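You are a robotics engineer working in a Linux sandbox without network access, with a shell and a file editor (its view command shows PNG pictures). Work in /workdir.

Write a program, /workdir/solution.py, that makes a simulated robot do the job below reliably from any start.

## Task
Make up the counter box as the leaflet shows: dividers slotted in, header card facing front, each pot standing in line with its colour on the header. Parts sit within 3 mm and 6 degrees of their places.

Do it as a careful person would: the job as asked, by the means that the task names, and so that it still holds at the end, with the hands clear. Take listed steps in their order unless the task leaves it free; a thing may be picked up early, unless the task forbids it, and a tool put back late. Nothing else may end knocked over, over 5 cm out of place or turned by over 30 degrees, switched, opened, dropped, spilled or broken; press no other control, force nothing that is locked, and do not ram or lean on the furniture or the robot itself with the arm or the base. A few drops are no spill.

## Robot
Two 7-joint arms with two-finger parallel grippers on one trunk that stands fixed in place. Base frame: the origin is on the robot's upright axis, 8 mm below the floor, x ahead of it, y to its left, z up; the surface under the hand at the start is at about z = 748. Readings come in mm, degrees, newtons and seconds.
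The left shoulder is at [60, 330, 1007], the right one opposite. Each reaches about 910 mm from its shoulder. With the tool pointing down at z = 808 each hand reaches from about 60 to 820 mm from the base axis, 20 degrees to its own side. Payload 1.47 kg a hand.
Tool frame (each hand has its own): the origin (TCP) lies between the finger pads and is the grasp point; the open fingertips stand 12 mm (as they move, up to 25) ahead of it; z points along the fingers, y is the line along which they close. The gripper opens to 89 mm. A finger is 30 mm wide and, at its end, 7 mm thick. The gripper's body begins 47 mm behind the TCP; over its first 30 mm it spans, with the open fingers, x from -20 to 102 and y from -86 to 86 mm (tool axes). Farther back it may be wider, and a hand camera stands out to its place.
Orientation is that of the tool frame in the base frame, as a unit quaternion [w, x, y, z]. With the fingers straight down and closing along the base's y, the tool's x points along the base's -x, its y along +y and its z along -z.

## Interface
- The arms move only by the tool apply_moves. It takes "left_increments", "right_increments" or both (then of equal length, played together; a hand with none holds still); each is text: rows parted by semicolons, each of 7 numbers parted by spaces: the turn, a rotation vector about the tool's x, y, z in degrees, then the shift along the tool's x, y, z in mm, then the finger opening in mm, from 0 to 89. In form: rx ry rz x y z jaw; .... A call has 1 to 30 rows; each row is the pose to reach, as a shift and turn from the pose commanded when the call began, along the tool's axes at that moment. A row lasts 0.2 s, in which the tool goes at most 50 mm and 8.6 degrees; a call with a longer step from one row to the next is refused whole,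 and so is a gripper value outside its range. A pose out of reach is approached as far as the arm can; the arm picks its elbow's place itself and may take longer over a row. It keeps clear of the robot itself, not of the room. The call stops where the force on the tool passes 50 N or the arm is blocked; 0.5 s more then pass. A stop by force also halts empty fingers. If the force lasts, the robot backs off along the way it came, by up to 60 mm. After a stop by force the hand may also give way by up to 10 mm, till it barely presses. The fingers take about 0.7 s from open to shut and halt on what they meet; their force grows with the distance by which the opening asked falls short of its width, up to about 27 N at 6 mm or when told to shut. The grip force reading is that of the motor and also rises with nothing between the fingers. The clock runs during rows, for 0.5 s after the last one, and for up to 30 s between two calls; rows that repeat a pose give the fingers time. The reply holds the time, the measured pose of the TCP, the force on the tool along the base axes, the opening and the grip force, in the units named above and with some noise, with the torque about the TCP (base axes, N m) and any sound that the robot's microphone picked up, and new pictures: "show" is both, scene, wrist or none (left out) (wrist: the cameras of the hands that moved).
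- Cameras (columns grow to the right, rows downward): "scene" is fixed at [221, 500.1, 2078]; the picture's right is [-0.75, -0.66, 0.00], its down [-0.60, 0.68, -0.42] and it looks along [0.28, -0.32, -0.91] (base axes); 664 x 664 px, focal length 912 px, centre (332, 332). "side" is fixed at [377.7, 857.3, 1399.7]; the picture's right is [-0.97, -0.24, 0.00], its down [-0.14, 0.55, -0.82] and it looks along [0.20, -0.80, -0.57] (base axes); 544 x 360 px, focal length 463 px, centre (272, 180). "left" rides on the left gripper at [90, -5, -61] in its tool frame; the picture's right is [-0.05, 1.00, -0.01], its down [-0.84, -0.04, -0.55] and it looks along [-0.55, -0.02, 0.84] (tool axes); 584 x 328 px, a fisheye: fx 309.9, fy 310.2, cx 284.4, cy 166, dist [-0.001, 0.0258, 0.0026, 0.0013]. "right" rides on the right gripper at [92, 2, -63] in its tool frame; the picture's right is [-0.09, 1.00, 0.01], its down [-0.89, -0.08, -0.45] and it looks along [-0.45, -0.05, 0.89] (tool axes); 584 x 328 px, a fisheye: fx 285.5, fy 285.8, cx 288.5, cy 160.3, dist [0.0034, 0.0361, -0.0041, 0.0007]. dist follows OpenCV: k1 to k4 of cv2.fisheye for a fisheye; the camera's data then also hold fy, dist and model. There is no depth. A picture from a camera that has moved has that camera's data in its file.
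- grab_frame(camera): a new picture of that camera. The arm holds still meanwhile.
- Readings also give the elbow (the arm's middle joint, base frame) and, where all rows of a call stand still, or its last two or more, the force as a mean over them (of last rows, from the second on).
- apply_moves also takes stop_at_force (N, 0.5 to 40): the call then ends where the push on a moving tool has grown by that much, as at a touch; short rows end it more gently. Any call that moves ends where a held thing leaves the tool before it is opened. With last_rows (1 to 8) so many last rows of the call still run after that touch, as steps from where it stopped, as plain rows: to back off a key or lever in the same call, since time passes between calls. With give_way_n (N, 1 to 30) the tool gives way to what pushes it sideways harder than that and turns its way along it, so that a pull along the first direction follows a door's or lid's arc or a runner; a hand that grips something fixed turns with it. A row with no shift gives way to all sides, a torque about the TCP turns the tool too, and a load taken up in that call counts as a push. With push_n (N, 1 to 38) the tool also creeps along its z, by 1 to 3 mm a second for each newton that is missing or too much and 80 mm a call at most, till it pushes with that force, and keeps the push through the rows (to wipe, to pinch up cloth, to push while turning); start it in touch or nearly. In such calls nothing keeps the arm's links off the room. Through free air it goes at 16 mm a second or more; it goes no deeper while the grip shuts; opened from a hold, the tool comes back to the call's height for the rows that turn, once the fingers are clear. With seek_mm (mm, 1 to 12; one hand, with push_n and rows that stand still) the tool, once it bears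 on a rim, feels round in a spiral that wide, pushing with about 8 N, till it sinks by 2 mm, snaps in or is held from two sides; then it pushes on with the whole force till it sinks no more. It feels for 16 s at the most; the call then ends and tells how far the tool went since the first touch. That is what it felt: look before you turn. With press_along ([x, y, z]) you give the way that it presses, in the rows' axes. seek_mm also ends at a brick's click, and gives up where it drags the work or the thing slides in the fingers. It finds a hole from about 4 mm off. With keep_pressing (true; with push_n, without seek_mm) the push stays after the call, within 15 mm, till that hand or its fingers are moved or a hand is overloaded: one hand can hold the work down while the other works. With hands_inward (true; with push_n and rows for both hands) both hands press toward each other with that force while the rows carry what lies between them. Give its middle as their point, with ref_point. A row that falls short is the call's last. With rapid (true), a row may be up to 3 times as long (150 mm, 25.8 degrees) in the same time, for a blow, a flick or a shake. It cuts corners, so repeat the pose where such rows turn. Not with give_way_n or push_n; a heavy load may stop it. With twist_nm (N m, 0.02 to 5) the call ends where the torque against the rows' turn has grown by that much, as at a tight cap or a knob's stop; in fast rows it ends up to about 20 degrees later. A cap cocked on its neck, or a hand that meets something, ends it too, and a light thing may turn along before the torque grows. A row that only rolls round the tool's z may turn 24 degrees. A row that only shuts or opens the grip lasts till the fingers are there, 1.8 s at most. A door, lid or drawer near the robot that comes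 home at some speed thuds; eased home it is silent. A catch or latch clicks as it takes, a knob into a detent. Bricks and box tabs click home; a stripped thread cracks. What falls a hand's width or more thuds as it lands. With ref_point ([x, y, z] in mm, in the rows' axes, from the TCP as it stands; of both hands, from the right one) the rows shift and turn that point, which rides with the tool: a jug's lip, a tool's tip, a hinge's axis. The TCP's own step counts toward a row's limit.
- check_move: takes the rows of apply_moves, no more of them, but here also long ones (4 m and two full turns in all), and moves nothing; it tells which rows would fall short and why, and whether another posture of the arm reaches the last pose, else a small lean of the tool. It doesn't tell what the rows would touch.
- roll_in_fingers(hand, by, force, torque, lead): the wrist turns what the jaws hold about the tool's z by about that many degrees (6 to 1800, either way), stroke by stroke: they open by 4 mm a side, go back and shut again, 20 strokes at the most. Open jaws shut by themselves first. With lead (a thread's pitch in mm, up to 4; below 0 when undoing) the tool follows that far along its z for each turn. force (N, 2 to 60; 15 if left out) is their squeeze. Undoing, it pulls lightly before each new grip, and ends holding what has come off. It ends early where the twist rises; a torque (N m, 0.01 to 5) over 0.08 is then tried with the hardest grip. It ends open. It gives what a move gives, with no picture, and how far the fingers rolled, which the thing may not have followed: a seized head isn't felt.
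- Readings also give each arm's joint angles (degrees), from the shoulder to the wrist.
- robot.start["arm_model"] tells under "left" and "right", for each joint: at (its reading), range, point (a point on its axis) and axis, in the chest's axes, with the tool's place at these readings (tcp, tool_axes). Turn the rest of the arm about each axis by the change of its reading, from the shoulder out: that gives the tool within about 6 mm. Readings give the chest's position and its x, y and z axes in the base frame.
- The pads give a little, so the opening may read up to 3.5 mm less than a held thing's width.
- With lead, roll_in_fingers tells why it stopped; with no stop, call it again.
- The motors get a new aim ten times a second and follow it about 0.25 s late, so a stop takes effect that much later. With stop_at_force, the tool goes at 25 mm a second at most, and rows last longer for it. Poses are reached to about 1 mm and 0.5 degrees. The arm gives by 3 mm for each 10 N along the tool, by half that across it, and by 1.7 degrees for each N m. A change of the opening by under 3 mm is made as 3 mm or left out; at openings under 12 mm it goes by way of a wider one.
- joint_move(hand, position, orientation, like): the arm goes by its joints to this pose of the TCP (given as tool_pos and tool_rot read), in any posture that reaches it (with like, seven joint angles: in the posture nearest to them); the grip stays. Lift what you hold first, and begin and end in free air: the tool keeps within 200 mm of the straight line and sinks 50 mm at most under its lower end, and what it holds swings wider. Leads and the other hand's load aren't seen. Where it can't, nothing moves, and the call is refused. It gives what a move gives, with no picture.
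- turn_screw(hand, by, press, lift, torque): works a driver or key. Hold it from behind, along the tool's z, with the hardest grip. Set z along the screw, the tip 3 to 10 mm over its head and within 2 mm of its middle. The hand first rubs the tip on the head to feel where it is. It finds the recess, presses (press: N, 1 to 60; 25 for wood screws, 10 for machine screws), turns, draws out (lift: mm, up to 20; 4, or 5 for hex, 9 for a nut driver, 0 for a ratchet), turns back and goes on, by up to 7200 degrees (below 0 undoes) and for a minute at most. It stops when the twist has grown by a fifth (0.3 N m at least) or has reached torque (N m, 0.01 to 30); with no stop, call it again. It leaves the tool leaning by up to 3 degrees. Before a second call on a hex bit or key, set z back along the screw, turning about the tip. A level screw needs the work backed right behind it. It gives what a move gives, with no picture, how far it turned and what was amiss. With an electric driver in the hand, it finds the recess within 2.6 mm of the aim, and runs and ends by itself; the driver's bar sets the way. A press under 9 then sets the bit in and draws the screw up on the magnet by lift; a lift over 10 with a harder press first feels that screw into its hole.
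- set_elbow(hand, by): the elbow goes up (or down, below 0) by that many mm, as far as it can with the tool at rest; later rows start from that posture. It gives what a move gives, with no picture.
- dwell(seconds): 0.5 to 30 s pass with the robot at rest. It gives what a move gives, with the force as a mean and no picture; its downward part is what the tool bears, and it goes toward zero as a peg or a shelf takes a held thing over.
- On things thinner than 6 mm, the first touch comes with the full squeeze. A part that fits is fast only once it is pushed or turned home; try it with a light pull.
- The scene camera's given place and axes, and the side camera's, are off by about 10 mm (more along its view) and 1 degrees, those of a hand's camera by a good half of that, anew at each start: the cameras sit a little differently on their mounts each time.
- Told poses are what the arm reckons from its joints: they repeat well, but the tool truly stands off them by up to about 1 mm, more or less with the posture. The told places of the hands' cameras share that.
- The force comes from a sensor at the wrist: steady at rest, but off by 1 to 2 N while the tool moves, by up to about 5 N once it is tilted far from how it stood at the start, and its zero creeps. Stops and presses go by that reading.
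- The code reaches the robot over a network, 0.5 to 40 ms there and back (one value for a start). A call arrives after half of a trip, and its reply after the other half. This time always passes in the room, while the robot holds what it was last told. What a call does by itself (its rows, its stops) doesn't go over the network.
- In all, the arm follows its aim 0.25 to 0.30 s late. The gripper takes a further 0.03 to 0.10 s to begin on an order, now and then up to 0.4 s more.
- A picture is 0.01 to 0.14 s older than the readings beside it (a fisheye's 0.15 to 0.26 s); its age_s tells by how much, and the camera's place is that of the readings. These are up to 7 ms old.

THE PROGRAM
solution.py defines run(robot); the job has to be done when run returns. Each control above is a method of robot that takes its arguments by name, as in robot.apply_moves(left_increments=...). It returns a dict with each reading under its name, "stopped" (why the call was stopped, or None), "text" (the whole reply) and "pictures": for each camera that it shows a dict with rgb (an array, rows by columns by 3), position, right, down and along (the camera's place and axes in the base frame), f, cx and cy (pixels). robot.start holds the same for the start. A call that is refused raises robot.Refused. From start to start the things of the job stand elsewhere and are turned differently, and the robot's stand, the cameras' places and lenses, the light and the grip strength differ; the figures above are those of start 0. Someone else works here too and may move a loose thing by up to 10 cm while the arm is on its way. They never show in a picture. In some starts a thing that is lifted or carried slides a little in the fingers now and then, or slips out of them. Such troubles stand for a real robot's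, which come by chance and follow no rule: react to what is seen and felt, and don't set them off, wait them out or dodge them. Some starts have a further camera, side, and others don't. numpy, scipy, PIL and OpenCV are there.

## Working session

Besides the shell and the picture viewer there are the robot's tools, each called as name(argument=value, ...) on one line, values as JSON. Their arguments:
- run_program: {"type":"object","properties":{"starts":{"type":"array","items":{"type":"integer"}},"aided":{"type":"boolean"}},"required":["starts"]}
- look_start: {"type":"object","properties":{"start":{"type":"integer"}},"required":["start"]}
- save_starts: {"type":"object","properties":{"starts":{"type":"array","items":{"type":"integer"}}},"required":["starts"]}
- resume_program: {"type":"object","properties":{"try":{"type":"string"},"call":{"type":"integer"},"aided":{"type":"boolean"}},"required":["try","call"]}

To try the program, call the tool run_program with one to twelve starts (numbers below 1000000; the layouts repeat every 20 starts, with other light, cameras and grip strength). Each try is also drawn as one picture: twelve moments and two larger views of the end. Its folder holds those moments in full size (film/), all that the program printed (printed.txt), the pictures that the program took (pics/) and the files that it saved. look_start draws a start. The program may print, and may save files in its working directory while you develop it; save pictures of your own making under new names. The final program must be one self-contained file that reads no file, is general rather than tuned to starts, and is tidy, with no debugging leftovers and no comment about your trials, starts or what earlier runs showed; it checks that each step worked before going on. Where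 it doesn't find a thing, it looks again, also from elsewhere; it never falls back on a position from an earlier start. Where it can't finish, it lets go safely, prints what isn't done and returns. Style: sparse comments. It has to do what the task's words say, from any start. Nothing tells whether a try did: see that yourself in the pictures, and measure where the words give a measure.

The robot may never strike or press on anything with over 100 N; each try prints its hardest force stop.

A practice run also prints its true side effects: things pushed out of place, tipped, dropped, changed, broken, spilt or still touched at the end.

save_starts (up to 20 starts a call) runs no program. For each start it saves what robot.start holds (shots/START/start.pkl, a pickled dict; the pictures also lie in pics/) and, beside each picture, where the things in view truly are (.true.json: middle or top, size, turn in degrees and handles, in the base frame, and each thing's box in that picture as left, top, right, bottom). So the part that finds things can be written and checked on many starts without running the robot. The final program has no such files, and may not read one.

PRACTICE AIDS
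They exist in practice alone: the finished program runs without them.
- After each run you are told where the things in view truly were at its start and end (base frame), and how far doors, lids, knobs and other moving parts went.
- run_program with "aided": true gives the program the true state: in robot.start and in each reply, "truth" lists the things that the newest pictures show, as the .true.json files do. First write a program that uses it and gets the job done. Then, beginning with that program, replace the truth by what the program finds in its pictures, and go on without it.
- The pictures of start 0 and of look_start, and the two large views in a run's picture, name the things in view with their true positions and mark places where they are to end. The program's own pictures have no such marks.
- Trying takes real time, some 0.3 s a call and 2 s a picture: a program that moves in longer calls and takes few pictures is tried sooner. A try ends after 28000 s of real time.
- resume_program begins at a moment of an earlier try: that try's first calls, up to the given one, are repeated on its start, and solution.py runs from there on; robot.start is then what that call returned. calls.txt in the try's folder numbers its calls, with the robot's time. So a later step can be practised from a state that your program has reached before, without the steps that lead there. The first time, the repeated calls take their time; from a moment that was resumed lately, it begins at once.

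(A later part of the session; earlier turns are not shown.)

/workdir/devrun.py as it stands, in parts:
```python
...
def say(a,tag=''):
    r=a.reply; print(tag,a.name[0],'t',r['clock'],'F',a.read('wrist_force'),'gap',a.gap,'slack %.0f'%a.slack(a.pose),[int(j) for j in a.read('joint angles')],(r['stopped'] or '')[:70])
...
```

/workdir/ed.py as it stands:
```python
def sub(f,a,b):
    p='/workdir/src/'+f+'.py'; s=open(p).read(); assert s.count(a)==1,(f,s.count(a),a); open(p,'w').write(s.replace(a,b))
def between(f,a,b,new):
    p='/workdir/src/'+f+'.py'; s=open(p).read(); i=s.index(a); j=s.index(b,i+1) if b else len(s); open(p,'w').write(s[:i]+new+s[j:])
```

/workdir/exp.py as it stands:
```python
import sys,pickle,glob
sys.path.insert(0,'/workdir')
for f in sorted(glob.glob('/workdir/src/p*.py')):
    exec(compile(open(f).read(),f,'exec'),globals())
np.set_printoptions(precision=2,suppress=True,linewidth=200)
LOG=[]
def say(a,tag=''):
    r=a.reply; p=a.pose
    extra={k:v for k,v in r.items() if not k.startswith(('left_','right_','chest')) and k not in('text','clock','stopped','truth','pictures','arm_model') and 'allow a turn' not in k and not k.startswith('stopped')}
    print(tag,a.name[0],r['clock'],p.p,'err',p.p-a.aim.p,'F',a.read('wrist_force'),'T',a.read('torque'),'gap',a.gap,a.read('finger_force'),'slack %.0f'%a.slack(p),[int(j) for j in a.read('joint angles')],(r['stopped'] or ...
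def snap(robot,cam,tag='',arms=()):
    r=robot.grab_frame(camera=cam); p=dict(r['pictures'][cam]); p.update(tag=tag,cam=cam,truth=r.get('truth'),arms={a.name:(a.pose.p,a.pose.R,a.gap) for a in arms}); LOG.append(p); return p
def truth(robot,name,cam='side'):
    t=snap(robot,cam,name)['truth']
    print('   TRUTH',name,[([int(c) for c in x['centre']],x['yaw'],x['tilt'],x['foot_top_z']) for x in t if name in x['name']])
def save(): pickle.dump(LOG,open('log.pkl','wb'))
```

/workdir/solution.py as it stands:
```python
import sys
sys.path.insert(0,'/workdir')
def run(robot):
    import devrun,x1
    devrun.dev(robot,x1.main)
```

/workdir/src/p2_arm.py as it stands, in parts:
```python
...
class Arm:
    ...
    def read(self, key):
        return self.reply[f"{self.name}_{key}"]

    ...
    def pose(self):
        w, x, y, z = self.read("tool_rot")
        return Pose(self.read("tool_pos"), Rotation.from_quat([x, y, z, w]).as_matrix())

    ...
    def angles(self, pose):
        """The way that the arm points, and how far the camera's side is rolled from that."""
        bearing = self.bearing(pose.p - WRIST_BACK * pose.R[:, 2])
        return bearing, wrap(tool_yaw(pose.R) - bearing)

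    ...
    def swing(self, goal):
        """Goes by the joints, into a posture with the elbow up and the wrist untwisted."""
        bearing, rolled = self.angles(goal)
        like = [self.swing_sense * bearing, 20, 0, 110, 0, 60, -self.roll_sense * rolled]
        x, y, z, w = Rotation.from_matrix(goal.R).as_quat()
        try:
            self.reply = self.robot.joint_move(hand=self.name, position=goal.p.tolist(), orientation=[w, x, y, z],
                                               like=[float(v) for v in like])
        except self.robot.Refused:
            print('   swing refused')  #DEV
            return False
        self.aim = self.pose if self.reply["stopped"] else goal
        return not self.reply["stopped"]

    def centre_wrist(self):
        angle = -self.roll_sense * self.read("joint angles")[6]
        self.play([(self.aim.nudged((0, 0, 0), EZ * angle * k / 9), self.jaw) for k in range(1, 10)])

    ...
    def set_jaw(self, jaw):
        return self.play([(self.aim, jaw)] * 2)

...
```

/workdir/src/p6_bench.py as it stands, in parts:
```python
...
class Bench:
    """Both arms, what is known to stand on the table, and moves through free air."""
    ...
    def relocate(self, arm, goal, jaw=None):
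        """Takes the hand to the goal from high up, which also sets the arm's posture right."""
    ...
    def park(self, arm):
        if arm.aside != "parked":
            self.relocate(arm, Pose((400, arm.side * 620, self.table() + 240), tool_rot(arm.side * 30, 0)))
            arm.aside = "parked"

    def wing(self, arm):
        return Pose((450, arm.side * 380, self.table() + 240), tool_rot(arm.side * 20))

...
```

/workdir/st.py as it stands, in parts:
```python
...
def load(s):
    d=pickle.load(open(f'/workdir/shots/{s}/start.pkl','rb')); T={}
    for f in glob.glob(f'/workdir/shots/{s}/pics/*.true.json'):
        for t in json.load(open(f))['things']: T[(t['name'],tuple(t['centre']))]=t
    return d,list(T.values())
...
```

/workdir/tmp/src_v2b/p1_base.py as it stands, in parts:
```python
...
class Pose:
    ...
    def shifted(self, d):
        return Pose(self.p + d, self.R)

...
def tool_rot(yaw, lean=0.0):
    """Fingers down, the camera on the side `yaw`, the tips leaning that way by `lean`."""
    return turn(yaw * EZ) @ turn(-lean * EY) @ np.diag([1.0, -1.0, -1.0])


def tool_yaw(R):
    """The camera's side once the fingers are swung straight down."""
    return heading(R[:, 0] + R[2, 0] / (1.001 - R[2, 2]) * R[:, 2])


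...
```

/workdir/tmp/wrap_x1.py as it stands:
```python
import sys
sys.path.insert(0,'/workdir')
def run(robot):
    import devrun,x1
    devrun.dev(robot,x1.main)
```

run_program(starts=[326,327,328,329,330,331,332,339], aided=true)

```text
start 326: the program ran to its end; ended at 1185 s after 828 calls; force stops 0; side effects: none; picture: runs/038_start326/film.png
truly, at the start (base frame, mm): long divider middle [725.0, -172.0, 769.0], turned 77.0 degrees; short divider middle [708.0, -391.0, 769.0], turned 172.0 degrees; short divider middle [704.0, -427.0, 769.0], turned 172.0 degrees; short divider middle [699.0, -463.0, 769.0], turned 172.0 degrees; short divider middle [694.0, -498.0, 769.0], turned 172.0 degrees; header card middle [842.0, 19.0, 812.0], turned -66.0 degrees; red bolt pot middle [662.0, 143.0, 773.0], turned -98.0 degrees; red bolt pot middle [600.0, -381.0, 773.0], turned -43.0 degrees; gold bolt pot middle [514.0, -368.0, 773.0], turned -6.0 degrees; gold bolt pot middle [438.0, 72.0, 773.0], turned 39.0 degrees; green bolt pot middle [516.0, 49.0, 773.0], turned 83.0 degrees; green bolt pot middle [726.0, 137.0, 773.0], turned 72.0 degrees; blue bolt pot middle [587.0, -444.0, 773.0], turned 120.0 degrees; blue bolt pot middle [568.0, 67.0, 773.0], turned -168.0 degrees; purple bolt pot middle [622.0, 56.0, 773.0], turned 72.0 degrees; purple bolt pot middle [509.0, -444.0, 773.0], turned -127.0 degrees
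truly, at the end (base frame, mm): long divider middle [593.0, -161.0, 770.0], turned 85.0 degrees; short divider middle [599.0, -82.0, 770.0], turned 175.0 degrees; short divider middle [594.0, -134.0, 770.0], turned 175.0 degrees; short divider middle [590.0, -187.0, 770.0], turned 175.0 degrees; short divider middle [586.0, -240.0, 770.0], turned 175.0 degrees; header card middle [653.0, -167.0, 813.0], turned -95.0 degrees; red bolt pot middle [575.0, -53.0, 780.0], turned 123.0 degrees; red bolt pot middle [629.0, -58.0, 780.0], turned 17.0 degrees; gold bolt pot middle [571.0, -106.0, 780.0], turned -6.0 degrees; gold bolt pot middle [625.0, -110.0, 780.0], turned 24.0 degrees; green bolt pot middle [566.0, -159.0, 780.0], turned 97.0 degrees; green bolt pot middle [619.0, -163.0, 780.0], turned 12.0 degrees; blue bolt pot middle [562.0, -212.0, 780.0], turned 156.0 degrees; blue bolt pot middle [615.0, -216.0, 780.0], turned -113.0 degrees; purple bolt pot middle [557.0, -264.0, 780.0], turned -161.0 degrees; purple bolt pot middle [610.0, -270.0, 780.0], turned -157.0 degrees
END ok GOOD long 0.8 short 0.6 head 1.7 pot 2.0 pots 10

start 327: the program ran to its end; ended at 1115 s after 802 calls; force stops 0; side effects: none; picture: runs/038_start327/film.png
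truly, at the start (base frame, mm): long divider middle [749.0, -18.0, 767.0], turned 76.0 degrees; short divider middle [777.0, -198.0, 767.0], turned 163.0 degrees; short divider middle [767.0, -233.0, 767.0], turned 163.0 degrees; short divider middle [756.0, -267.0, 767.0], turned 163.0 degrees; short divider middle [746.0, -302.0, 767.0], turned 163.0 degrees; header card middle [827.0, 233.0, 810.0], turned -94.0 degrees; red bolt pot middle [620.0, 273.0, 771.0], turned -79.0 degrees; red bolt pot middle [648.0, -188.0, 771.0], turned -47.0 degrees; gold bolt pot middle [540.0, -183.0, 771.0], turned -60.0 degrees; gold bolt pot middle [421.0, 226.0, 771.0], turned 49.0 degrees; green bolt pot middle [476.0, 105.0, 771.0], turned -174.0 degrees; green bolt pot middle [606.0, 349.0, 771.0], turned 103.0 degrees; blue bolt pot middle [657.0, -281.0, 771.0], turned 142.0 degrees; blue bolt pot middle [615.0, 208.0, 771.0], turned 160.0 degrees; purple bolt pot middle [702.0, 232.0, 771.0], turned -139.0 degrees; purple bolt pot middle [600.0, -311.0, 771.0], turned -133.0 degrees
truly, at the end (base frame, mm): long divider middle [607.0, 2.0, 768.0], turned 95.0 degrees; short divider middle [600.0, 81.0, 768.0], turned -175.0 degrees; short divider middle [605.0, 28.0, 768.0], turned -174.0 degrees; short divider middle [610.0, -24.0, 768.0], turned -175.0 degrees; short divider middle [615.0, -77.0, 768.0], turned -175.0 degrees; header card middle [667.0, 8.0, 811.0], turned -84.0 degrees; red bolt pot middle [570.0, 105.0, 778.0], turned -109.0 degrees; red bolt pot middle [624.0, 109.0, 778.0], turned 13.0 degrees; gold bolt pot middle [628.0, 57.0, 778.0], turned 16.0 degrees; gold bolt pot middle [576.0, 52.0, 778.0], turned 21.0 degrees; green bolt pot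 middle [580.0, -1.0, 778.0], turned 107.0 degrees; green bolt pot middle [634.0, 4.0, 778.0], turned 62.0 degrees; blue bolt pot middle [586.0, -54.0, 778.0], turned 142.0 degrees; blue bolt pot middle [639.0, -49.0, 778.0], turned 130.0 degrees; purple bolt pot middle [592.0, -107.0, 778.0], turned -109.0 degrees; purple bolt pot middle [643.0, -100.0, 778.0], turned 172.0 degrees
END ok GOOD long 0.5 short 0.4/1deg head 0.6 pot 1.4 pots 10

start 328: the program ran to its end; ended at 1114 s after 786 calls; force stops 0; side effects: none; picture: runs/038_start328/film.png
truly, at the start (base frame, mm): long divider middle [762.0, -84.0, 771.0], turned 84.0 degrees; short divider middle [742.0, -258.0, 771.0], turned 171.0 degrees; short divider middle [736.0, -294.0, 771.0], turned -8.0 degrees; short divider middle [731.0, -329.0, 771.0], turned 171.0 degrees; short divider middle [726.0, -365.0, 771.0], turned 171.0 degrees; header card middle [823.0, 199.0, 815.0], turned -99.0 degrees; red bolt pot middle [671.0, 258.0, 775.0], turned -95.0 degrees; red bolt pot middle [635.0, -235.0, 775.0], turned -55.0 degrees; gold bolt pot middle [484.0, -118.0, 775.0], turned -38.0 degrees; gold bolt pot middle [470.0, 182.0, 775.0], turned -12.0 degrees; green bolt pot middle [565.0, 200.0, 775.0], turned 83.0 degrees; green bolt pot middle [742.0, 240.0, 775.0], turned 96.0 degrees; blue bolt pot middle [606.0, -322.0, 775.0], turned 143.0 degrees; blue bolt pot middle [670.0, 177.0, 775.0], turned 169.0 degrees; purple bolt pot middle [747.0, 118.0, 775.0], turned -158.0 degrees; purple bolt pot middle [482.0, -295.0, 775.0], turned -95.0 degrees
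truly, at the end (base frame, mm): long divider middle [616.0, -29.0, 772.0], turned 85.0 degrees; short divider middle [624.0, 50.0, 772.0], turned 175.0 degrees; short divider middle [618.0, -3.0, 772.0], turned -5.0 degrees; short divider middle [614.0, -56.0, 772.0], turned 175.0 degrees; short divider middle [609.0, -108.0, 772.0], turned 175.0 degrees; header card middle [823.0, 199.0, 815.0], turned -99.0 degrees; red bolt pot middle [667.0, 307.0, 765.0], turned -166.0 degrees; red bolt pot middle [654.0, 79.0, 782.0], turned -25.0 degrees; gold bolt pot middle [628.0, 39.0, 809.0], turned -31.0 degrees; gold bolt pot middle [470.0, 182.0, 775.0], turned -12.0 degrees; green bolt pot middle [643.0, -31.0, 782.0], turned 82.0 degrees; green bolt pot middle [591.0, -27.0, 782.0], turned 85.0 degrees; blue bolt pot middle [577.0, -364.0, 765.0], turned 144.0 degrees; blue bolt pot middle [636.0, -84.0, 782.0], turned 109.0 degrees; purple bolt pot middle [747.0, 118.0, 775.0], turned -158.0 degrees; purple bolt pot middle [437.0, -244.0, 776.0], turned -92.0 degrees
END ok BAD long 0.4 short 0.7 head 276.2/2deg pot 285.0/90deg pots 10

start 329: the program ran to its end; ended at 987 s after 663 calls; force stops 0; side effects: none; picture: runs/038_start329/film.png
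truly, at the start (base frame, mm): long divider middle [748.0, 0.0, 772.0], turned 100.0 degrees; short divider middle [771.0, -226.0, 772.0], turned -179.0 degrees; short divider middle [772.0, -262.0, 772.0], turned -178.0 degrees; short divider middle [773.0, -298.0, 772.0], turned -178.0 degrees; short divider middle [775.0, -334.0, 772.0], turned -178.0 degrees; header card middle [784.0, 182.0, 816.0], turned -80.0 degrees; red bolt pot middle [622.0, 265.0, 776.0], turned -63.0 degrees; red bolt pot middle [679.0, -225.0, 776.0], turned -27.0 degrees; gold bolt pot middle [483.0, -234.0, 776.0], turned -30.0 degrees; gold bolt pot middle [488.0, 138.0, 776.0], turned -7.0 degrees; green bolt pot middle [491.0, 28.0, 776.0], turned 96.0 degrees; green bolt pot middle [713.0, 287.0, 776.0], turned 52.0 degrees; blue bolt pot middle [660.0, -359.0, 776.0], turned 170.0 degrees; blue bolt pot middle [589.0, 206.0, 776.0], turned -166.0 degrees; purple bolt pot middle [682.0, 213.0, 776.0], turned -150.0 degrees; purple bolt pot middle [466.0, -293.0, 776.0], turned -97.0 degrees
truly, at the end (base frame, mm): long divider middle [621.0, -34.0, 773.0], turned 93.0 degrees; short divider middle [617.0, 45.0, 773.0], turned -176.0 degrees; short divider middle [620.0, -7.0, 773.0], turned -177.0 degrees; short divider middle [622.0, -61.0, 773.0], turned -177.0 degrees; short divider middle [625.0, -113.0, 773.0], turned -177.0 degrees; header card middle [784.0, 182.0, 816.0], turned -80.0 degrees; red bolt pot middle [584.0, 299.0, 766.0], turned -130.0 degrees; red bolt pot middle [642.0, 74.0, 783.0], turned 3.0 degrees; gold bolt pot middle [645.0, 21.0, 783.0], turned -75.0 degrees; gold bolt pot middle [592.0, 18.0, 783.0], turned 25.0 degrees; green bolt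 pot middle [648.0, -32.0, 783.0], turned 97.0 degrees; green bolt pot middle [707.0, 246.0, 766.0], turned -158.0 degrees; blue bolt pot middle [597.0, -88.0, 783.0], turned 170.0 degrees; blue bolt pot middle [651.0, -85.0, 783.0], turned 134.0 degrees; purple bolt pot middle [439.0, 6.0, 776.0], turned -151.0 degrees; purple bolt pot middle [508.0, -311.0, 766.0], turned -114.0 degrees
END ok BAD long 0.0 short 0.6 head 236.7/2deg pot 285.5/89deg pots 10

start 330: the program ran to its end; ended at 1275 s after 909 calls; force stops 0; side effects: none; picture: runs/038_start330/film.png
truly, at the start (base frame, mm): long divider middle [739.0, -147.0, 773.0], turned 78.0 degrees; short divider middle [703.0, -343.0, 773.0], turned -178.0 degrees; short divider middle [704.0, -379.0, 773.0], turned -178.0 degrees; short divider middle [705.0, -415.0, 773.0], turned -178.0 degrees; short divider middle [706.0, -451.0, 773.0], turned -178.0 degrees; header card middle [838.0, 69.0, 816.0], turned -90.0 degrees; red bolt pot middle [684.0, 167.0, 777.0], turned -99.0 degrees; red bolt pot middle [612.0, -341.0, 777.0], turned -80.0 degrees; gold bolt pot middle [460.0, -322.0, 777.0], turned -74.0 degrees; gold bolt pot middle [527.0, 116.0, 777.0], turned -9.0 degrees; green bolt pot middle [510.0, 36.0, 777.0], turned -77.0 degrees; green bolt pot middle [752.0, 127.0, 777.0], turned 96.0 degrees; blue bolt pot middle [609.0, -411.0, 777.0], turned 110.0 degrees; blue bolt pot middle [623.0, 90.0, 777.0], turned 136.0 degrees; purple bolt pot middle [760.0, 58.0, 777.0], turned 175.0 degrees; purple bolt pot middle [535.0, -394.0, 777.0], turned -145.0 degrees
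truly, at the end (base frame, mm): long divider middle [614.0, -138.0, 774.0], turned 81.0 degrees; short divider middle [627.0, -60.0, 774.0], turned 170.0 degrees; short divider middle [618.0, -112.0, 774.0], turned 171.0 degrees; short divider middle [610.0, -164.0, 774.0], turned 171.0 degrees; short divider middle [601.0, -217.0, 774.0], turned 171.0 degrees; header card middle [675.0, -148.0, 817.0], turned -99.0 degrees; red bolt pot middle [658.0, -38.0, 784.0], turned -84.0 degrees; red bolt pot middle [605.0, -29.0, 784.0], turned 147.0 degrees; gold bolt pot middle [649.0, -90.0, 784.0], turned -29.0 degrees; gold bolt pot middle [597.0, -81.0, 784.0], turned -120.0 degrees; green bolt pot middle [588.0, -135.0, 784.0], turned 149.0 degrees; green bolt pot middle [640.0, -142.0, 784.0], turned 21.0 degrees; blue bolt pot middle [633.0, -195.0, 784.0], turned 92.0 degrees; blue bolt pot middle [579.0, -187.0, 784.0], turned -19.0 degrees; purple bolt pot middle [622.0, -247.0, 784.0], turned 100.0 degrees; purple bolt pot middle [571.0, -239.0, 784.0], turned -167.0 degrees
END ok GOOD long 0.2 short 0.5 head 1.9/1deg pot 1.5 pots 10

start 331: the program ran to its end; ended at 1469 s after 979 calls; force stops 0; side effects: none; picture: runs/038_start331/film.png
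truly, at the start (base frame, mm): long divider middle [772.0, 7.0, 762.0], turned 70.0 degrees; short divider middle [727.0, -222.0, 762.0], turned -169.0 degrees; short divider middle [734.0, -257.0, 762.0], turned -169.0 degrees; short divider middle [741.0, -293.0, 762.0], turned -169.0 degrees; short divider middle [748.0, -328.0, 762.0], turned -169.0 degrees; header card middle [880.0, 147.0, 805.0], turned -84.0 degrees; red bolt pot middle [686.0, 257.0, 766.0], turned -90.0 degrees; red bolt pot middle [638.0, -212.0, 766.0], turned -63.0 degrees; gold bolt pot middle [448.0, -195.0, 766.0], turned -43.0 degrees; gold bolt pot middle [484.0, 203.0, 766.0], turned 17.0 degrees; green bolt pot middle [605.0, 211.0, 766.0], turned 111.0 degrees; green bolt pot middle [740.0, 266.0, 766.0], turned 94.0 degrees; blue bolt pot middle [620.0, -310.0, 766.0], turned 141.0 degrees; blue bolt pot middle [656.0, 200.0, 766.0], turned 169.0 degrees; purple bolt pot middle [746.0, 209.0, 766.0], turned -163.0 degrees; purple bolt pot middle [546.0, -315.0, 766.0], turned -107.0 degrees
truly, at the end (base frame, mm): long divider middle [632.0, -19.0, 763.0], turned 85.0 degrees; short divider middle [639.0, 61.0, 763.0], turned 175.0 degrees; short divider middle [634.0, 7.0, 763.0], turned 175.0 degrees; short divider middle [629.0, -45.0, 763.0], turned 175.0 degrees; short divider middle [625.0, -98.0, 763.0], turned 175.0 degrees; header card middle [692.0, -24.0, 806.0], turned -95.0 degrees; red bolt pot middle [615.0, 90.0, 773.0], turned -64.0 degrees; red bolt pot middle [668.0, 84.0, 773.0], turned -5.0 degrees; gold bolt pot middle [610.0, 36.0, 773.0], turned -45.0 degrees; gold bolt pot middle [663.0, 32.0, 773.0], turned 17.0 degrees; green bolt pot middle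 [658.0, -20.0, 773.0], turned 51.0 degrees; green bolt pot middle [606.0, -16.0, 773.0], turned 139.0 degrees; blue bolt pot middle [600.0, -70.0, 773.0], turned -127.0 degrees; blue bolt pot middle [654.0, -74.0, 773.0], turned 155.0 degrees; purple bolt pot middle [649.0, -128.0, 773.0], turned -129.0 degrees; purple bolt pot middle [596.0, -122.0, 773.0], turned 129.0 degrees
END ok GOOD long 0.4 short 0.7 head 0.7 pot 1.3 pots 10

start 332: the program ran to its end; ended at 1106 s after 775 calls; force stops 0; side effects: none; picture: runs/038_start332/film.png
truly, at the start (base frame, mm): long divider middle [712.0, -23.0, 771.0], turned 82.0 degrees; short divider middle [735.0, -200.0, 771.0], turned -172.0 degrees; short divider middle [740.0, -235.0, 771.0], turned -172.0 degrees; short divider middle [745.0, -271.0, 771.0], turned -172.0 degrees; short divider middle [750.0, -307.0, 771.0], turned -172.0 degrees; header card middle [775.0, 196.0, 814.0], turned -67.0 degrees; red bolt pot middle [599.0, 262.0, 775.0], turned -90.0 degrees; red bolt pot middle [621.0, -209.0, 775.0], turned -42.0 degrees; gold bolt pot middle [476.0, -154.0, 775.0], turned -26.0 degrees; gold bolt pot middle [430.0, 163.0, 775.0], turned 25.0 degrees; green bolt pot middle [443.0, 66.0, 775.0], turned 93.0 degrees; green bolt pot middle [674.0, 280.0, 775.0], turned 122.0 degrees; blue bolt pot middle [627.0, -295.0, 775.0], turned 132.0 degrees; blue bolt pot middle [613.0, 202.0, 775.0], turned -176.0 degrees; purple bolt pot middle [675.0, 217.0, 775.0], turned -153.0 degrees; purple bolt pot middle [486.0, -248.0, 775.0], turned -136.0 degrees
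truly, at the end (base frame, mm): long divider middle [594.0, -15.0, 772.0], turned 92.0 degrees; short divider middle [591.0, 65.0, 772.0], turned -178.0 degrees; short divider middle [593.0, 12.0, 772.0], turned -178.0 degrees; short divider middle [595.0, -41.0, 772.0], turned -178.0 degrees; short divider middle [596.0, -94.0, 772.0], turned -178.0 degrees; header card middle [654.0, -13.0, 815.0], turned -88.0 degrees; red bolt pot middle [564.0, 90.0, 782.0], turned -51.0 degrees; red bolt pot middle [617.0, 93.0, 782.0], turned 2.0 degrees; gold bolt pot middle [619.0, 40.0, 782.0], turned 47.0 degrees; gold bolt pot middle [565.0, 38.0, 782.0], turned 25.0 degrees; green bolt pot middle [620.0, -13.0, 782.0], turned 59.0 degrees; green bolt pot middle [568.0, -17.0, 782.0], turned 137.0 degrees; blue bolt pot middle [570.0, -68.0, 782.0], turned -16.0 degrees; blue bolt pot middle [622.0, -67.0, 782.0], turned -145.0 degrees; purple bolt pot middle [571.0, -121.0, 782.0], turned 161.0 degrees; purple bolt pot middle [624.0, -120.0, 782.0], turned -136.0 degrees
END ok GOOD long 0.6 short 0.4 head 0.7 pot 1.8 pots 10

start 339: the program ran to its end; ended at 1110 s after 781 calls; force stops 0; side effects: none; picture: runs/038_start339/film.png
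truly, at the start (base frame, mm): long divider middle [744.0, 125.0, 774.0], turned 108.0 degrees; short divider middle [745.0, -77.0, 774.0], turned -175.0 degrees; short divider middle [748.0, -113.0, 774.0], turned -175.0 degrees; short divider middle [751.0, -149.0, 774.0], turned 5.0 degrees; short divider middle [755.0, -185.0, 774.0], turned -175.0 degrees; header card middle [768.0, 374.0, 818.0], turned -90.0 degrees; red bolt pot middle [595.0, 381.0, 778.0], turned -67.0 degrees; red bolt pot middle [653.0, -84.0, 778.0], turned -55.0 degrees; gold bolt pot middle [493.0, -104.0, 778.0], turned -31.0 degrees; gold bolt pot middle [433.0, 311.0, 778.0], turned 33.0 degrees; green bolt pot middle [447.0, 217.0, 778.0], turned 53.0 degrees; green bolt pot middle [687.0, 408.0, 778.0], turned 95.0 degrees; blue bolt pot middle [646.0, -182.0, 778.0], turned 161.0 degrees; blue bolt pot middle [516.0, 308.0, 778.0], turned -147.0 degrees; purple bolt pot middle [687.0, 339.0, 778.0], turned -136.0 degrees; purple bolt pot middle [589.0, -118.0, 778.0], turned -116.0 degrees
truly, at the end (base frame, mm): long divider middle [602.0, 109.0, 775.0], turned 95.0 degrees; short divider middle [595.0, 189.0, 775.0], turned -175.0 degrees; short divider middle [600.0, 136.0, 775.0], turned -175.0 degrees; short divider middle [604.0, 83.0, 775.0], turned 5.0 degrees; short divider middle [609.0, 30.0, 775.0], turned -175.0 degrees; header card middle [663.0, 114.0, 819.0], turned -85.0 degrees; red bolt pot middle [621.0, 216.0, 785.0], turned 109.0 degrees; red bolt pot middle [566.0, 213.0, 785.0], turned -55.0 degrees; gold bolt pot middle [572.0, 160.0, 785.0], turned -86.0 degrees; gold bolt pot middle [625.0, 164.0, 785.0], turned 33.0 degrees; green bolt pot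 middle [629.0, 111.0, 785.0], turned 113.0 degrees; green bolt pot middle [577.0, 106.0, 785.0], turned -102.0 degrees; blue bolt pot middle [634.0, 58.0, 785.0], turned 155.0 degrees; blue bolt pot middle [580.0, 53.0, 785.0], turned -147.0 degrees; purple bolt pot middle [637.0, 5.0, 785.0], turned 133.0 degrees; purple bolt pot middle [585.0, 1.0, 785.0], turned -71.0 degrees
END ok GOOD long 0.5 short 0.3 head 1.5 pot 2.2 pots 10
```

```bash
cd /workdir; for s in 328 329; do echo "=== $s"; grep "TROUBLE\|##\|rescue plan\|rested\|TRUE new\|Stopped\|Error\|missed\|grasp short " runs/038_start$s/out.txt | grep -v "test drop\|short div" | cut -c1-150 | sed 's/^ *//;s/ bolt pot//' | uniq -c | sed 's/^ *//' | tail -12; done; grep -h "##\|TROUBLE" runs/038_start3{26,27,30,31,32,39}/out.txt | grep -v "test drop" | cut -c1-120
```

```text
=== 328
1 TRUE new gold [628.  39. 809.] yaw -31.0 tilt 90 [782.0, 836.0] in box [ 6. 68. 13.]
1 rescue plan gold pot [626.  37. 811.] axis [ 0.52  0.85 -0.03] left 1.6 slant 60 jaw 58 tips [ 8.  0. 26.] z [-0.31 -0.43 -0.85] rest 0.8
1 TROUBLE the gold pot is not where it was
1 rescue plan gold pot [626.  37. 811.] axis [ 0.51  0.86 -0.  ] left 1.5 slant 60 jaw 58 tips [ 8.  0. 26.] z [-0.27 -0.42 -0.86] rest 0.8
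1 TROUBLE the gold pot is not where it was
1 rescue plan gold pot [626.  37. 812.] axis [ 0.52  0.85 -0.03] left 1.5 slant 60 jaw 58 tips [ 7. -4. 26.] z [-0.28 -0.44 -0.85] rest 0.8
1 TROUBLE the gold pot is not where it was
1 rescue plan gold pot [626.  37. 811.] axis [ 0.53  0.85 -0.02] left 1.5 slant 60 jaw 58 tips [ 8.  0. 26.] z [-0.28 -0.43 -0.86] rest 0.8
1 TROUBLE the gold pot is not where it was
1 rescue plan gold pot [626.  37. 811.] axis [ 0.51  0.86 -0.  ] left 1.5 slant 60 jaw 58 tips [ 8.  0. 26.] z [-0.26 -0.43 -0.86] rest 0.8
1 TROUBLE the gold pot is not where it was
1 Stopped: the gold pot is not where it was. Not done: the pots, the header card, the last check of the pots.
=== 329
1 ## call 643 apply_moves 941.7  {'left hand out of reach, approached as far as the arm can': 'row 19 (row 19: joint 7 at its end (1 is at the should
1 TROUBLE the left arm was stopped on its way: left hand out of reach, approached as far as the arm can
1 ## call 644 apply_moves 942.6  {'left hand out of reach, approached as far as the arm can': 'row 2 (row 2: joint 6, 7 at its end (1 is at the shoul
1 ## call 647 apply_moves 951.7  {'left hand out of reach, approached as far as the arm can': 'row 19 (row 19: joint 6, 7 at its end (1 is at the sho
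1 TROUBLE the left arm was stopped on its way: left hand out of reach, approached as far as the arm can
1 ## call 648 apply_moves 952.6  {'left hand out of reach, approached as far as the arm can': 'row 2 (row 2: joint 6, 7 at its end (1 is at the shoul
1 ## call 651 apply_moves 961.7  {'left hand out of reach, approached as far as the arm can': 'row 19 (row 19: joint 6, 7 at its end (1 is at the sho
1 TROUBLE the left arm was stopped on its way: left hand out of reach, approached as far as the arm can
1 ## call 652 apply_moves 962.7  {'left hand out of reach, approached as far as the arm can': 'row 2 (row 2: joint 6, 7 at its end (1 is at the shoul
1 ## call 655 apply_moves 971.7  {'left hand out of reach, approached as far as the arm can': 'row 19 (row 19: joint 6, 7 at its end (1 is at the sho
1 TROUBLE the left arm was stopped on its way: left hand out of reach, approached as far as the arm can
1 Stopped: the left arm was stopped on its way: left hand out of reach, approached as far as the arm can. Not done: the pots, the header card, the last 
TROUBLE the purple pot is not where it was
   ## call 125 apply_moves 182.2 stopped in row 5 (right hand): the held thing left the tool; the commanded pose is now 
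TROUBLE the short divider slipped out of the fingers
   ## call 768 apply_moves 1138.7 stopped in row 3 (left hand): the held thing left the tool; the commanded pose is now 
TROUBLE the red pot slipped out of the fingers
```

```bash
cd /workdir && grep -m1 -B5 -A3 "rescue plan gold" runs/038_start328/out.txt | cut -c1-170; grep -B3 -A7 "rescue plan" runs/038_start329/out.txt | tail -14 | cut -c1-230; python lg.py 038_start328 $(grep -m1 -B4 -A1 "rescue plan gold" runs/038_start328/out.txt | awk '/pic/{print $2}')
```

```text
      match blue 4 [(-1758, -0.34), (1962, 0.88)] [ 576. -364.  765.] 87
   pic 119 views_round l call 530 t 737.5 [-23, 24, 31, 117, 73, 47, -129]
   pic 120 views_round l call 534 t 743.6 [-4, 14, 33, 121, -44, 18, 48]
   pic 121 views_round l call 538 t 748.1 [76, 44, -31, 87, -43, 66, 118]
      match gold 3 [(-17, -0.01), (1598, 0.84)] [626.  37. 811.] 92
   rescue plan gold pot [626.  37. 811.] axis [ 0.52  0.85 -0.03] left 1.6 slant 60 jaw 58 tips [ 8.  0. 26.] z [-0.31 -0.43 -0.85] rest 0.8
   pic 122 rescue l call 542 t 753.7 [4, 51, 17, 62, 16, 78, 71]
      match gold 5 [(1134, 0.34)] [627.  37. 809.] 88
TROUBLE the gold pot is not where it was
   rested -0.0 [ 448. -126. 1029.] r t 870.2 F [-0.7, 0.0, -0.5] gap 36.0 slack 209 [16, 24, 11, 117, -7, 38, 33] stopped in row 7 (right hand): the force on the tool changed by as muc
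   pic 137 views_round r call 608 t 878.0 [76, 13, -29, 124, -41, 52, 119]
   TRUE new purple bolt pot [ 495. -104.  766.] yaw -92.0 tilt 89 [740.0, 792.0] in box [-130.  -63.  -31.]
   pic 138 views_round r call 612 t 882.6 [25, -4, -2, 149, -68, 3, 73]
   pic 139 views_round r call 616 t 889.3 [32, 13, -36, 141, 87, 68, -149]
      match purple 3 [(-892, -0.22), (1714, 0.91)] [ 496. -104.  764.] 90
   rescue plan purple pot [ 496. -104.  764.] axis [-1.   -0.02 -0.  ] left 3.7 slant 60 jaw 58 tips [ 8.  0. 26.] z [ 0.5   0.   -0.86] rest 0.6
   pic 140 rescue l call 622 t 901.3 [74, 28, -25, 115, -32, 23, -96]
   rested -1.3 [365. 182. 911.] l t 918.1 F [0.2, 0.2, 0.8] gap 37.2 slack 295 [18, 27, 9, 128, 99, 48, -153] stopped in row 7 (left hand): the force on the tool changed by as much
  pot left purple pot [  26.5 -106. ]
   pic 141 take l call 634 t 925.0 [53, 35, 3, 87, 154, -49, -104]
   TRUE new purple bolt pot [442. -44. 776.] yaw -63.0 tilt 0 [747.0, 805.0] in box [-179.   -0.  -21.]
      hover [ 1.46  0.9  -0.  ]
   ## call 639 apply_moves 932.4  {'left hand out of reach, approached as far as the arm can': 'row 8 (row 8: the arm is stretched; short by 11.0 mm and 2.0 degrees)'}
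```

View /workdir/tmp/a.png

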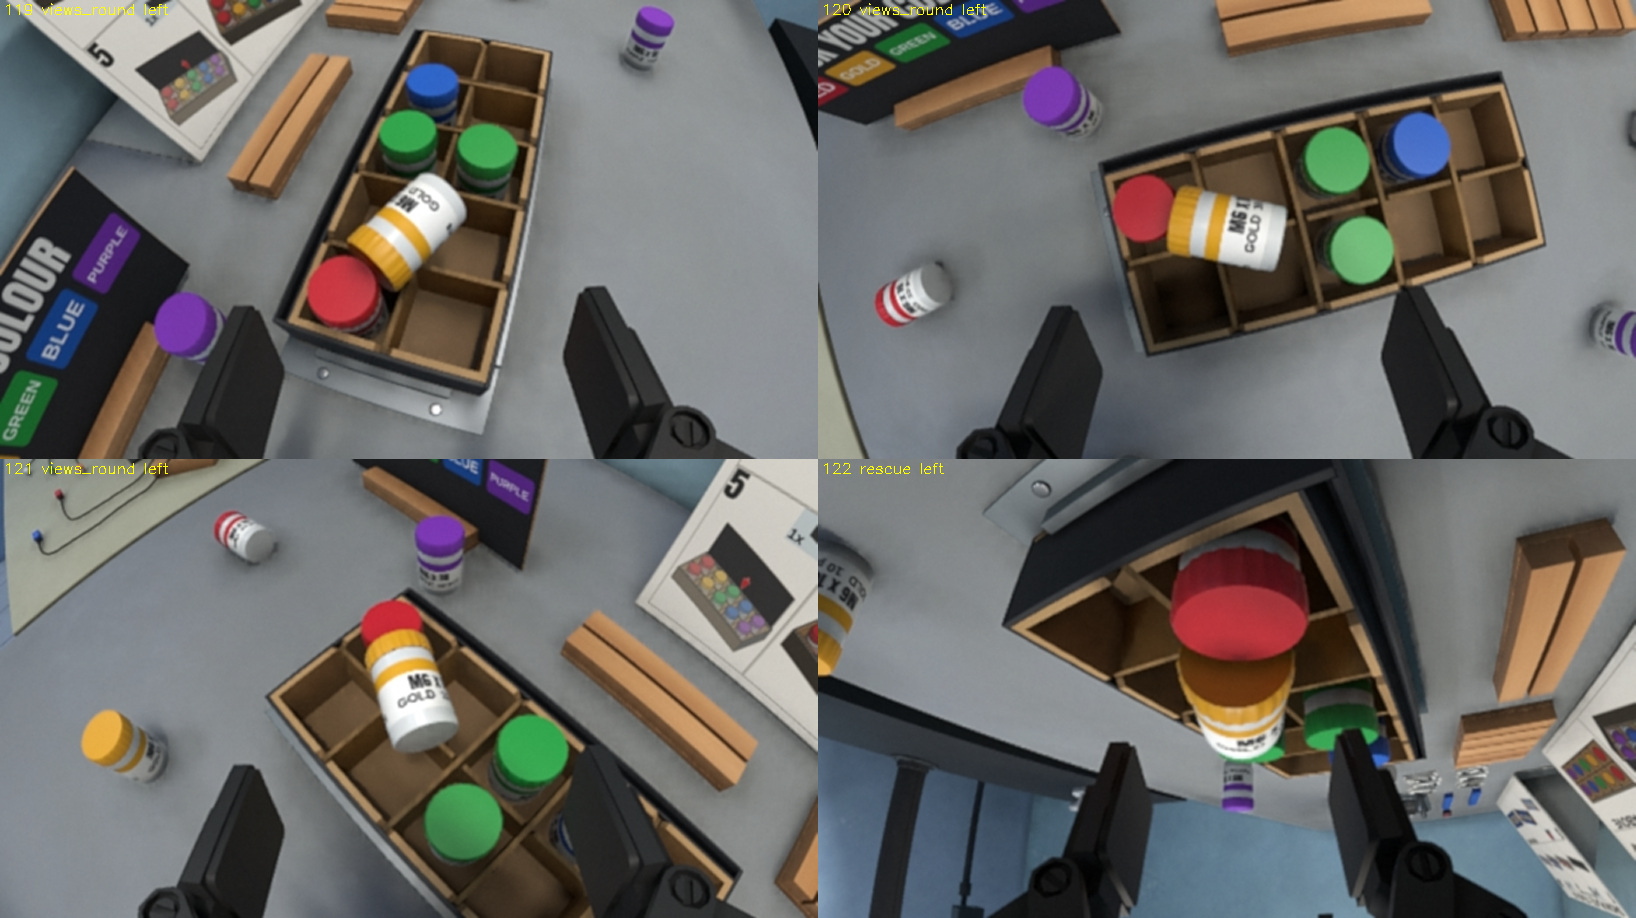

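```bash
cd /workdir && sed -n '/call 639/,/call 647/p' runs/038_start329/out.txt | cut -c1-200; sed -n '630,650p' runs/038_start329/calls.txt
```

```text
   ## call 639 apply_moves 932.4  {'left hand out of reach, approached as far as the arm can': 'row 8 (row 8: the arm is stretched; short by 11.0 mm and 2.0 degrees)'}
TROUBLE the left arm was stopped on its way: left hand out of reach, approached as far as the arm can
   ## call 640 apply_moves 933.6  {'left hand out of reach, approached as far as the arm can': 'row 1 (row 1: the arm is stretched; short by 29.0 mm and 0.0 degrees)'}
   swing refused
   ## call 643 apply_moves 941.7  {'left hand out of reach, approached as far as the arm can': 'row 19 (row 19: joint 7 at its end (1 is at the shoulder); short by 19.0 mm and 6.0 degrees)'}
TROUBLE the left arm was stopped on its way: left hand out of reach, approached as far as the arm can
   ## call 644 apply_moves 942.6  {'left hand out of reach, approached as far as the arm can': 'row 2 (row 2: joint 6, 7 at its end (1 is at the shoulder); short by 19.0 mm and 0.0 degrees)'}
   swing refused
   ## call 647 apply_moves 951.7  {'left hand out of reach, approached as far as the arm can': 'row 19 (row 19: joint 6, 7 at its end (1 is at the shoulder); short by 16.0 mm and 5.0 degrees)'}
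630 918.1 s apply_moves
631 919.3 s apply_moves
632 921.0 s apply_moves
633 925.0 s apply_moves
634 925.1 s grab_frame
635 925.9 s apply_moves
636 927.0 s apply_moves
637 928.4 s apply_moves
638 929.8 s apply_moves
639 932.4 s apply_moves
640 933.6 s apply_moves
641 937.3 s apply_moves
642 941.7 s apply_moves
643 942.6 s apply_moves
644 947.3 s apply_moves
645 951.7 s apply_moves
646 952.6 s apply_moves
647 957.3 s apply_moves
648 961.7 s apply_moves
649 962.7 s apply_moves
650 967.3 s apply_moves
```

```bash
cd /workdir && grep -h "swing refused" runs/03*/out.txt | wc -l; grep -h -B2 -A2 "swing refused" runs/03[0-7]*/out.txt | cut -c1-120 | head -30; cat > x5.py <<'E'
from devrun import *
def jm(a,goal,like):
    x,y,z,w=Rotation.from_matrix(goal.R).as_quat()
    try:
        a.reply=a.robot.joint_move(hand=a.name,position=goal.p.tolist(),orientation=[w,x,y,z],like=[float(v) for v in like]); a.aim=goal; say(a,'jm ok'); return True
    except a.robot.Refused as e: print('jm refused',str(e)[:300]); return False
def main(robot):
    b=Bench(robot); a=b.arms[0]
    for x in b.arms: x.centre_wrist()
    b.park(b.arms[1])
    def flip():
        b.relocate(a,Pose((520,250,1100),tool_rot(0,40))); say(a,'start')
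        jm(a,Pose((640,250,1150),tool_rot(0,70)),[10,20,0,110,90,0,-90])
        jm(a,Pose((600,250,1100),tool_rot(0,40)),[10,20,0,110,160,-30,-160])
        jm(a,Pose((480,100,1000),tool_rot(30,0)),[30,20,0,100,160,-55,-110])
    for name,goals in (('wing',[b.wing(a)]),('park',[Pose((400,620,985),tool_rot(30))]),('lean40',[Pose((600,380,1050),tool_rot(0,40)),b.wing(a)]),('lean65',[Pose((680,380,1120),tool_rot(0,65)),b.wing(a)])):
        flip(); print('==',name)
        for g in goals:
            bearing,rolled=a.angles(g); jm(a,g,[a.swing_sense*bearing,20,0,110,0,60,-a.roll_sense*rolled])
E
sed 's/x1/x5/g' tmp/wrap_x1.py > solution.py
```

```text
20
   pic 137 overview l call 682 t 1008.1 [15, -26, 0, 144, -11, 31, 19]
   pic 138 views_round r call 687 t 1015.7 [87, 47, -41, 82, -29, 69, 110]
   swing refused
   pic 139 views_round r call 691 t 1019.4 [56, 10, -25, 117, -5, 25, 18]
   pic 140 views_round r call 694 t 1024.0 [-22, 21, 31, 114, 65, 48, -120]
--
   pic 33 views_round r call 139 t 202.5 [76, 60, -41, 69, -40, 50, 104]
   pic 34 views_round r call 143 t 207.1 [41, 41, -13, 71, 0, 36, 16]
   swing refused
   pic 35 views_round r call 146 t 209.9 [-29, 58, 59, 87, 18, 33, -89]
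      card long divider [768.  75. 761.] 52 0.1 0.07
--
   pic 173 views_round r call 850 t 1261.0 [75, 42, -25, 86, -47, 73, 120]
   pic 174 views_round r call 854 t 1265.4 [2, 10, 26, 122, -40, 16, 46]
   swing refused
   pic 175 views_round r call 857 t 1268.2 [-68, 85, 83, 123, -44, 28, -51]
      lock right (73, array([0.39, 0.92, 0.28]), array([ 0.  , -0.14,  0.08]))
--
   pic 114 views_round l call 572 t 839.9 [14, 32, 10, 85, -19, 33, 22]
   pic 115 views_round l call 575 t 843.5 [70, 54, -38, 73, -38, 57, 105]
   swing refused
   pic 116 views_round r call 581 t 853.4 [-105, -68, 127, 57, -19, 59, 95]
   pic 117 views_round r call 585 t 861.4 [30, 39, -4, 74, -7, 33, 17]
--
   pic 108 views_round l call 567 t 804.7 [16, 14, 17, 114, -28, 23, 36]
   pic 109 views_round l call 570 t 808.2 [75, 46, -24, 77, -43, 74, 115]
   swing refused
   pic 110 overview l call 574 t 811.4 [40, 17, -28, 113, -62, 0, 72]
   pic 111 overview l call 577 t 814.8 [-31, 6, 32, 123, -16, 9, 13]
--
```

run_program(starts=[329], aided=true)

```text
start 329: the program ran to its end; ended at 69 s after 31 calls; force stops 0; side effects: none; picture: runs/039_start329/film.png
truly, at the start (base frame, mm): long divider middle [748.0, 0.0, 772.0], turned 100.0 degrees; short divider middle [771.0, -226.0, 772.0], turned -179.0 degrees; short divider middle [772.0, -262.0, 772.0], turned -178.0 degrees; short divider middle [773.0, -298.0, 772.0], turned -178.0 degrees; short divider middle [775.0, -334.0, 772.0], turned -178.0 degrees; header card middle [784.0, 182.0, 816.0], turned -80.0 degrees; red bolt pot middle [622.0, 265.0, 776.0], turned -63.0 degrees; red bolt pot middle [679.0, -225.0, 776.0], turned -27.0 degrees; gold bolt pot middle [483.0, -234.0, 776.0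], turned -30.0 degrees; gold bolt pot middle [488.0, 138.0, 776.0], turned -7.0 degrees; green bolt pot middle [491.0, 28.0, 776.0], turned 96.0 degrees; green bolt pot middle [713.0, 287.0, 776.0], turned 52.0 degrees; blue bolt pot middle [660.0, -359.0, 776.0], turned 170.0 degrees; blue bolt pot middle [589.0, 206.0, 776.0], turned -166.0 degrees; purple bolt pot middle [682.0, 213.0, 776.0], turned -150.0 degrees; purple bolt pot middle [466.0, -293.0, 776.0], turned -97.0 degrees
truly, at the end (base frame, mm): long divider middle [748.0, 0.0, 772.0], turned 100.0 degrees; short divider middle [771.0, -226.0, 772.0], turned -179.0 degrees; short divider middle [772.0, -262.0, 772.0], turned -178.0 degrees; short divider middle [773.0, -298.0, 772.0], turned -178.0 degrees; short divider middle [775.0, -334.0, 772.0], turned -178.0 degrees; header card middle [784.0, 182.0, 816.0], turned -80.0 degrees; red bolt pot middle [622.0, 265.0, 776.0], turned -63.0 degrees; red bolt pot middle [679.0, -225.0, 776.0], turned -27.0 degrees; gold bolt pot middle [483.0, -234.0, 776.0], turned -30.0 degrees; gold bolt pot middle [488.0, 138.0, 776.0], turned -7.0 degrees; green bolt pot middle [491.0, 28.0, 776.0], turned 96.0 degrees; green bolt pot middle [713.0, 287.0, 776.0], turned 52.0 degrees; blue bolt pot middle [660.0, -359.0, 776.0], turned 170.0 degrees; blue bolt pot middle [589.0, 206.0, 776.0], turned -166.0 degrees; purple bolt pot middle [682.0, 213.0, 776.0], turned -150.0 degrees; purple bolt pot middle [466.0, -293.0, 776.0], turned -97.0 degrees
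END ok BAD long 281.1 short 25.5 head 462.4/2deg pot 603.8 pots 10
```

```bash
cd /workdir && cat runs/039_start329/out.txt | sed 's/ t [0-9.]* F.*slack//' | cut -c1-300
```

```text
start l 304 [11, -28, 0, 139, -14, 31, 21] 
jm ok l 284 [15, -4, 7, 124, 69, -22, -58] 
jm ok l 244 [1, 9, 14, 85, 163, -47, -157] 
jm ok l 179 [16, 34, 22, 65, 167, -81, -113] 
== wing
jm ok l 260 [-8, -15, 0, 129, 0, 65, 12] 
start l 305 [11, -29, 0, 139, -14, 31, 21] 
jm ok l 283 [14, -4, 8, 124, 69, -22, -59] 
jm ok l 244 [1, 9, 14, 85, 163, -46, -157] 
jm ok l 180 [15, 34, 24, 65, 166, -82, -112] 
== park
jm ok l 215 [-38, -4, -2, 119, 0, 65, -10] 
start l 304 [11, -29, 0, 139, -14, 31, 21] 
jm ok l 284 [15, -4, 7, 125, 67, -23, -56] 
jm ok l 243 [1, 9, 14, 85, 163, -47, -158] 
jm ok l 180 [15, 34, 23, 66, 166, -81, -112] 
== lean40
jm ok l 276 [-32, -12, 26, 132, 25, 20, -25] 
jm ok l 262 [-7, -15, 0, 130, 0, 65, 12] 
start l 304 [11, -28, 0, 139, -14, 31, 21] 
jm ok l 284 [15, -4, 7, 125, 67, -23, -56] 
jm ok l 243 [1, 9, 14, 85, 163, -47, -158] 
jm ok l 180 [16, 34, 22, 66, 166, -81, -112] 
== lean65
jm ok l 254 [76, -7, -79, 128, 1, -12, -9] 
jm ok l 261 [-7, -15, 0, 130, 0, 65, 12] 
END ok BAD long 281.1 short 25.5 head 462.4/2deg pot 603.8 pots 10
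```

```bash
cd /workdir && python - <<'E'
from ed import *
sub('p2_arm',"""            print('   swing refused')  #DEV""","""            import sys; print('   swing refused',self.read('joint angles'),np.round(like),str(sys.exc_info()[1])[:300])  #DEV""")
E
cat > x6.py <<'E'
from x5 import *
def main(robot):
    st=dict(robot.start); import pickle; d=pickle.load(open('/workdir/shots/9/start.pkl','rb'))
    st.setdefault('arm_model',d['arm_model']); st['pictures']=d['pictures']; robot.start=st
    b=Bench(robot); a=b.arms[0]; a.jaw=0; say(a,'start'); print(a.pose.p)
    for g in (b.wing(a).shifted(40*EZ),b.wing(a),Pose((500,100,1030),tool_rot(-20,0)),Pose((600,100,1030),tool_rot(-20,40)),b.wing(a)):
        bearing,rolled=a.angles(g); jm(a,g,[a.swing_sense*bearing,20,0,110,0,60,-a.roll_sense*rolled])
E
sed 's/x1/x6/g' tmp/wrap_x1.py > solution.py
```

```text
(no output)
```

resume_program(try="038_start329", call=640, aided=true)

```text
start 329: the program ran to its end; ended at 934 s after 6 calls; force stops 0; side effects: counter purple0 is still touched; picture: runs/040_start329/film.png
truly, at the start (base frame, mm): long divider middle [748.0, 0.0, 772.0], turned 100.0 degrees; short divider middle [771.0, -226.0, 772.0], turned -179.0 degrees; short divider middle [772.0, -262.0, 772.0], turned -178.0 degrees; short divider middle [773.0, -298.0, 772.0], turned -178.0 degrees; short divider middle [775.0, -334.0, 772.0], turned -178.0 degrees; header card middle [784.0, 182.0, 816.0], turned -80.0 degrees; red bolt pot middle [622.0, 265.0, 776.0], turned -63.0 degrees; red bolt pot middle [679.0, -225.0, 776.0], turned -27.0 degrees; gold bolt pot middle [483.0, -234.0, 776.0], turned -30.0 degrees; gold bolt pot middle [488.0, 138.0, 776.0],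 turned -7.0 degrees; green bolt pot middle [491.0, 28.0, 776.0], turned 96.0 degrees; green bolt pot middle [713.0, 287.0, 776.0], turned 52.0 degrees; blue bolt pot middle [660.0, -359.0, 776.0], turned 170.0 degrees; blue bolt pot middle [589.0, 206.0, 776.0], turned -166.0 degrees; purple bolt pot middle [682.0, 213.0, 776.0], turned -150.0 degrees; purple bolt pot middle [466.0, -293.0, 776.0], turned -97.0 degrees
truly, at the end (base frame, mm): long divider middle [621.0, -34.0, 773.0], turned 93.0 degrees; short divider middle [617.0, 45.0, 773.0], turned -176.0 degrees; short divider middle [620.0, -7.0, 773.0], turned -177.0 degrees; short divider middle [622.0, -61.0, 773.0], turned -177.0 degrees; short divider middle [625.0, -113.0, 773.0], turned -177.0 degrees; header card middle [784.0, 182.0, 816.0], turned -80.0 degrees; red bolt pot middle [584.0, 299.0, 766.0], turned -130.0 degrees; red bolt pot middle [642.0, 74.0, 783.0], turned 3.0 degrees; gold bolt pot middle [645.0, 21.0, 783.0], turned -75.0 degrees; gold bolt pot middle [592.0, 18.0, 783.0], turned 25.0 degrees; green bolt pot middle [648.0, -32.0, 783.0], turned 97.0 degrees; green bolt pot middle [707.0, 246.0, 766.0], turned -158.0 degrees; blue bolt pot middle [597.0, -88.0, 783.0], turned 170.0 degrees; blue bolt pot middle [651.0, -85.0, 783.0], turned 134.0 degrees; purple bolt pot middle [556.0, -93.0, 859.0], turned -95.0 degrees; purple bolt pot middle [508.0, -311.0, 766.0], turned -114.0 degrees
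END ok BAD long 0.0 short 0.6 head 236.7/2deg pot 285.5/89deg pots 10
```

```bash
cd /workdir && cat runs/040*/out.txt | sed 's/ t [0-9.]* F.*\] gap/ gap/' | cut -c1-330
```

```text
start l gap 36.8 slack 150 [29, 70, 69, 32, 107, -78, -148] 
[548.4 -88.2 901.3]
jm refused it found no way there; nothing moved
jm refused it found no way there; nothing moved
jm refused it found no way there; nothing moved
jm refused it found no way there; nothing moved
jm refused it found no way there; nothing moved
END ok BAD long 0.0 short 0.6 head 236.7/2deg pot 285.5/89deg pots 10
```

```bash
cd /workdir && cat > x6.py <<'E'
from x5 import *
def main(robot):
    st=dict(robot.start); import pickle; d=pickle.load(open('/workdir/shots/9/start.pkl','rb'))
    st.setdefault('arm_model',d['arm_model']); st['pictures']=d['pictures']; robot.start=st
    b=Bench(robot); a=b.arms[0]; a.jaw=0; say(a,'start'); print(a.pose.p, a.roll_sense,a.swing_sense)
    def nat(g):
        bearing,rolled=a.angles(g); return np.array([a.swing_sense*bearing,20,0,110,0,60,-a.roll_sense*rolled])
    g=Pose((500,50,1020),tool_rot(-20,10)); print(tool_yaw(a.pose.R), nat(g))
    jm(a,g,a.read('joint angles'))
    for t in (1,.5,1):
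        jm(a,g,t*nat(g)+(1-t)*np.array(a.read('joint angles')))
    for lean in (30,50,70):
        if not a.awkward: break
        h=Pose((500+2*lean,50,1020+lean),tool_rot(-30,lean)); print('lean',lean); jm(a,h,nat(h)); jm(a,g,nat(g))
    if a.awkward:
        print('open'); a.set_jaw(80); jm(a,g,nat(g))
E
```

```text
(no output)
```

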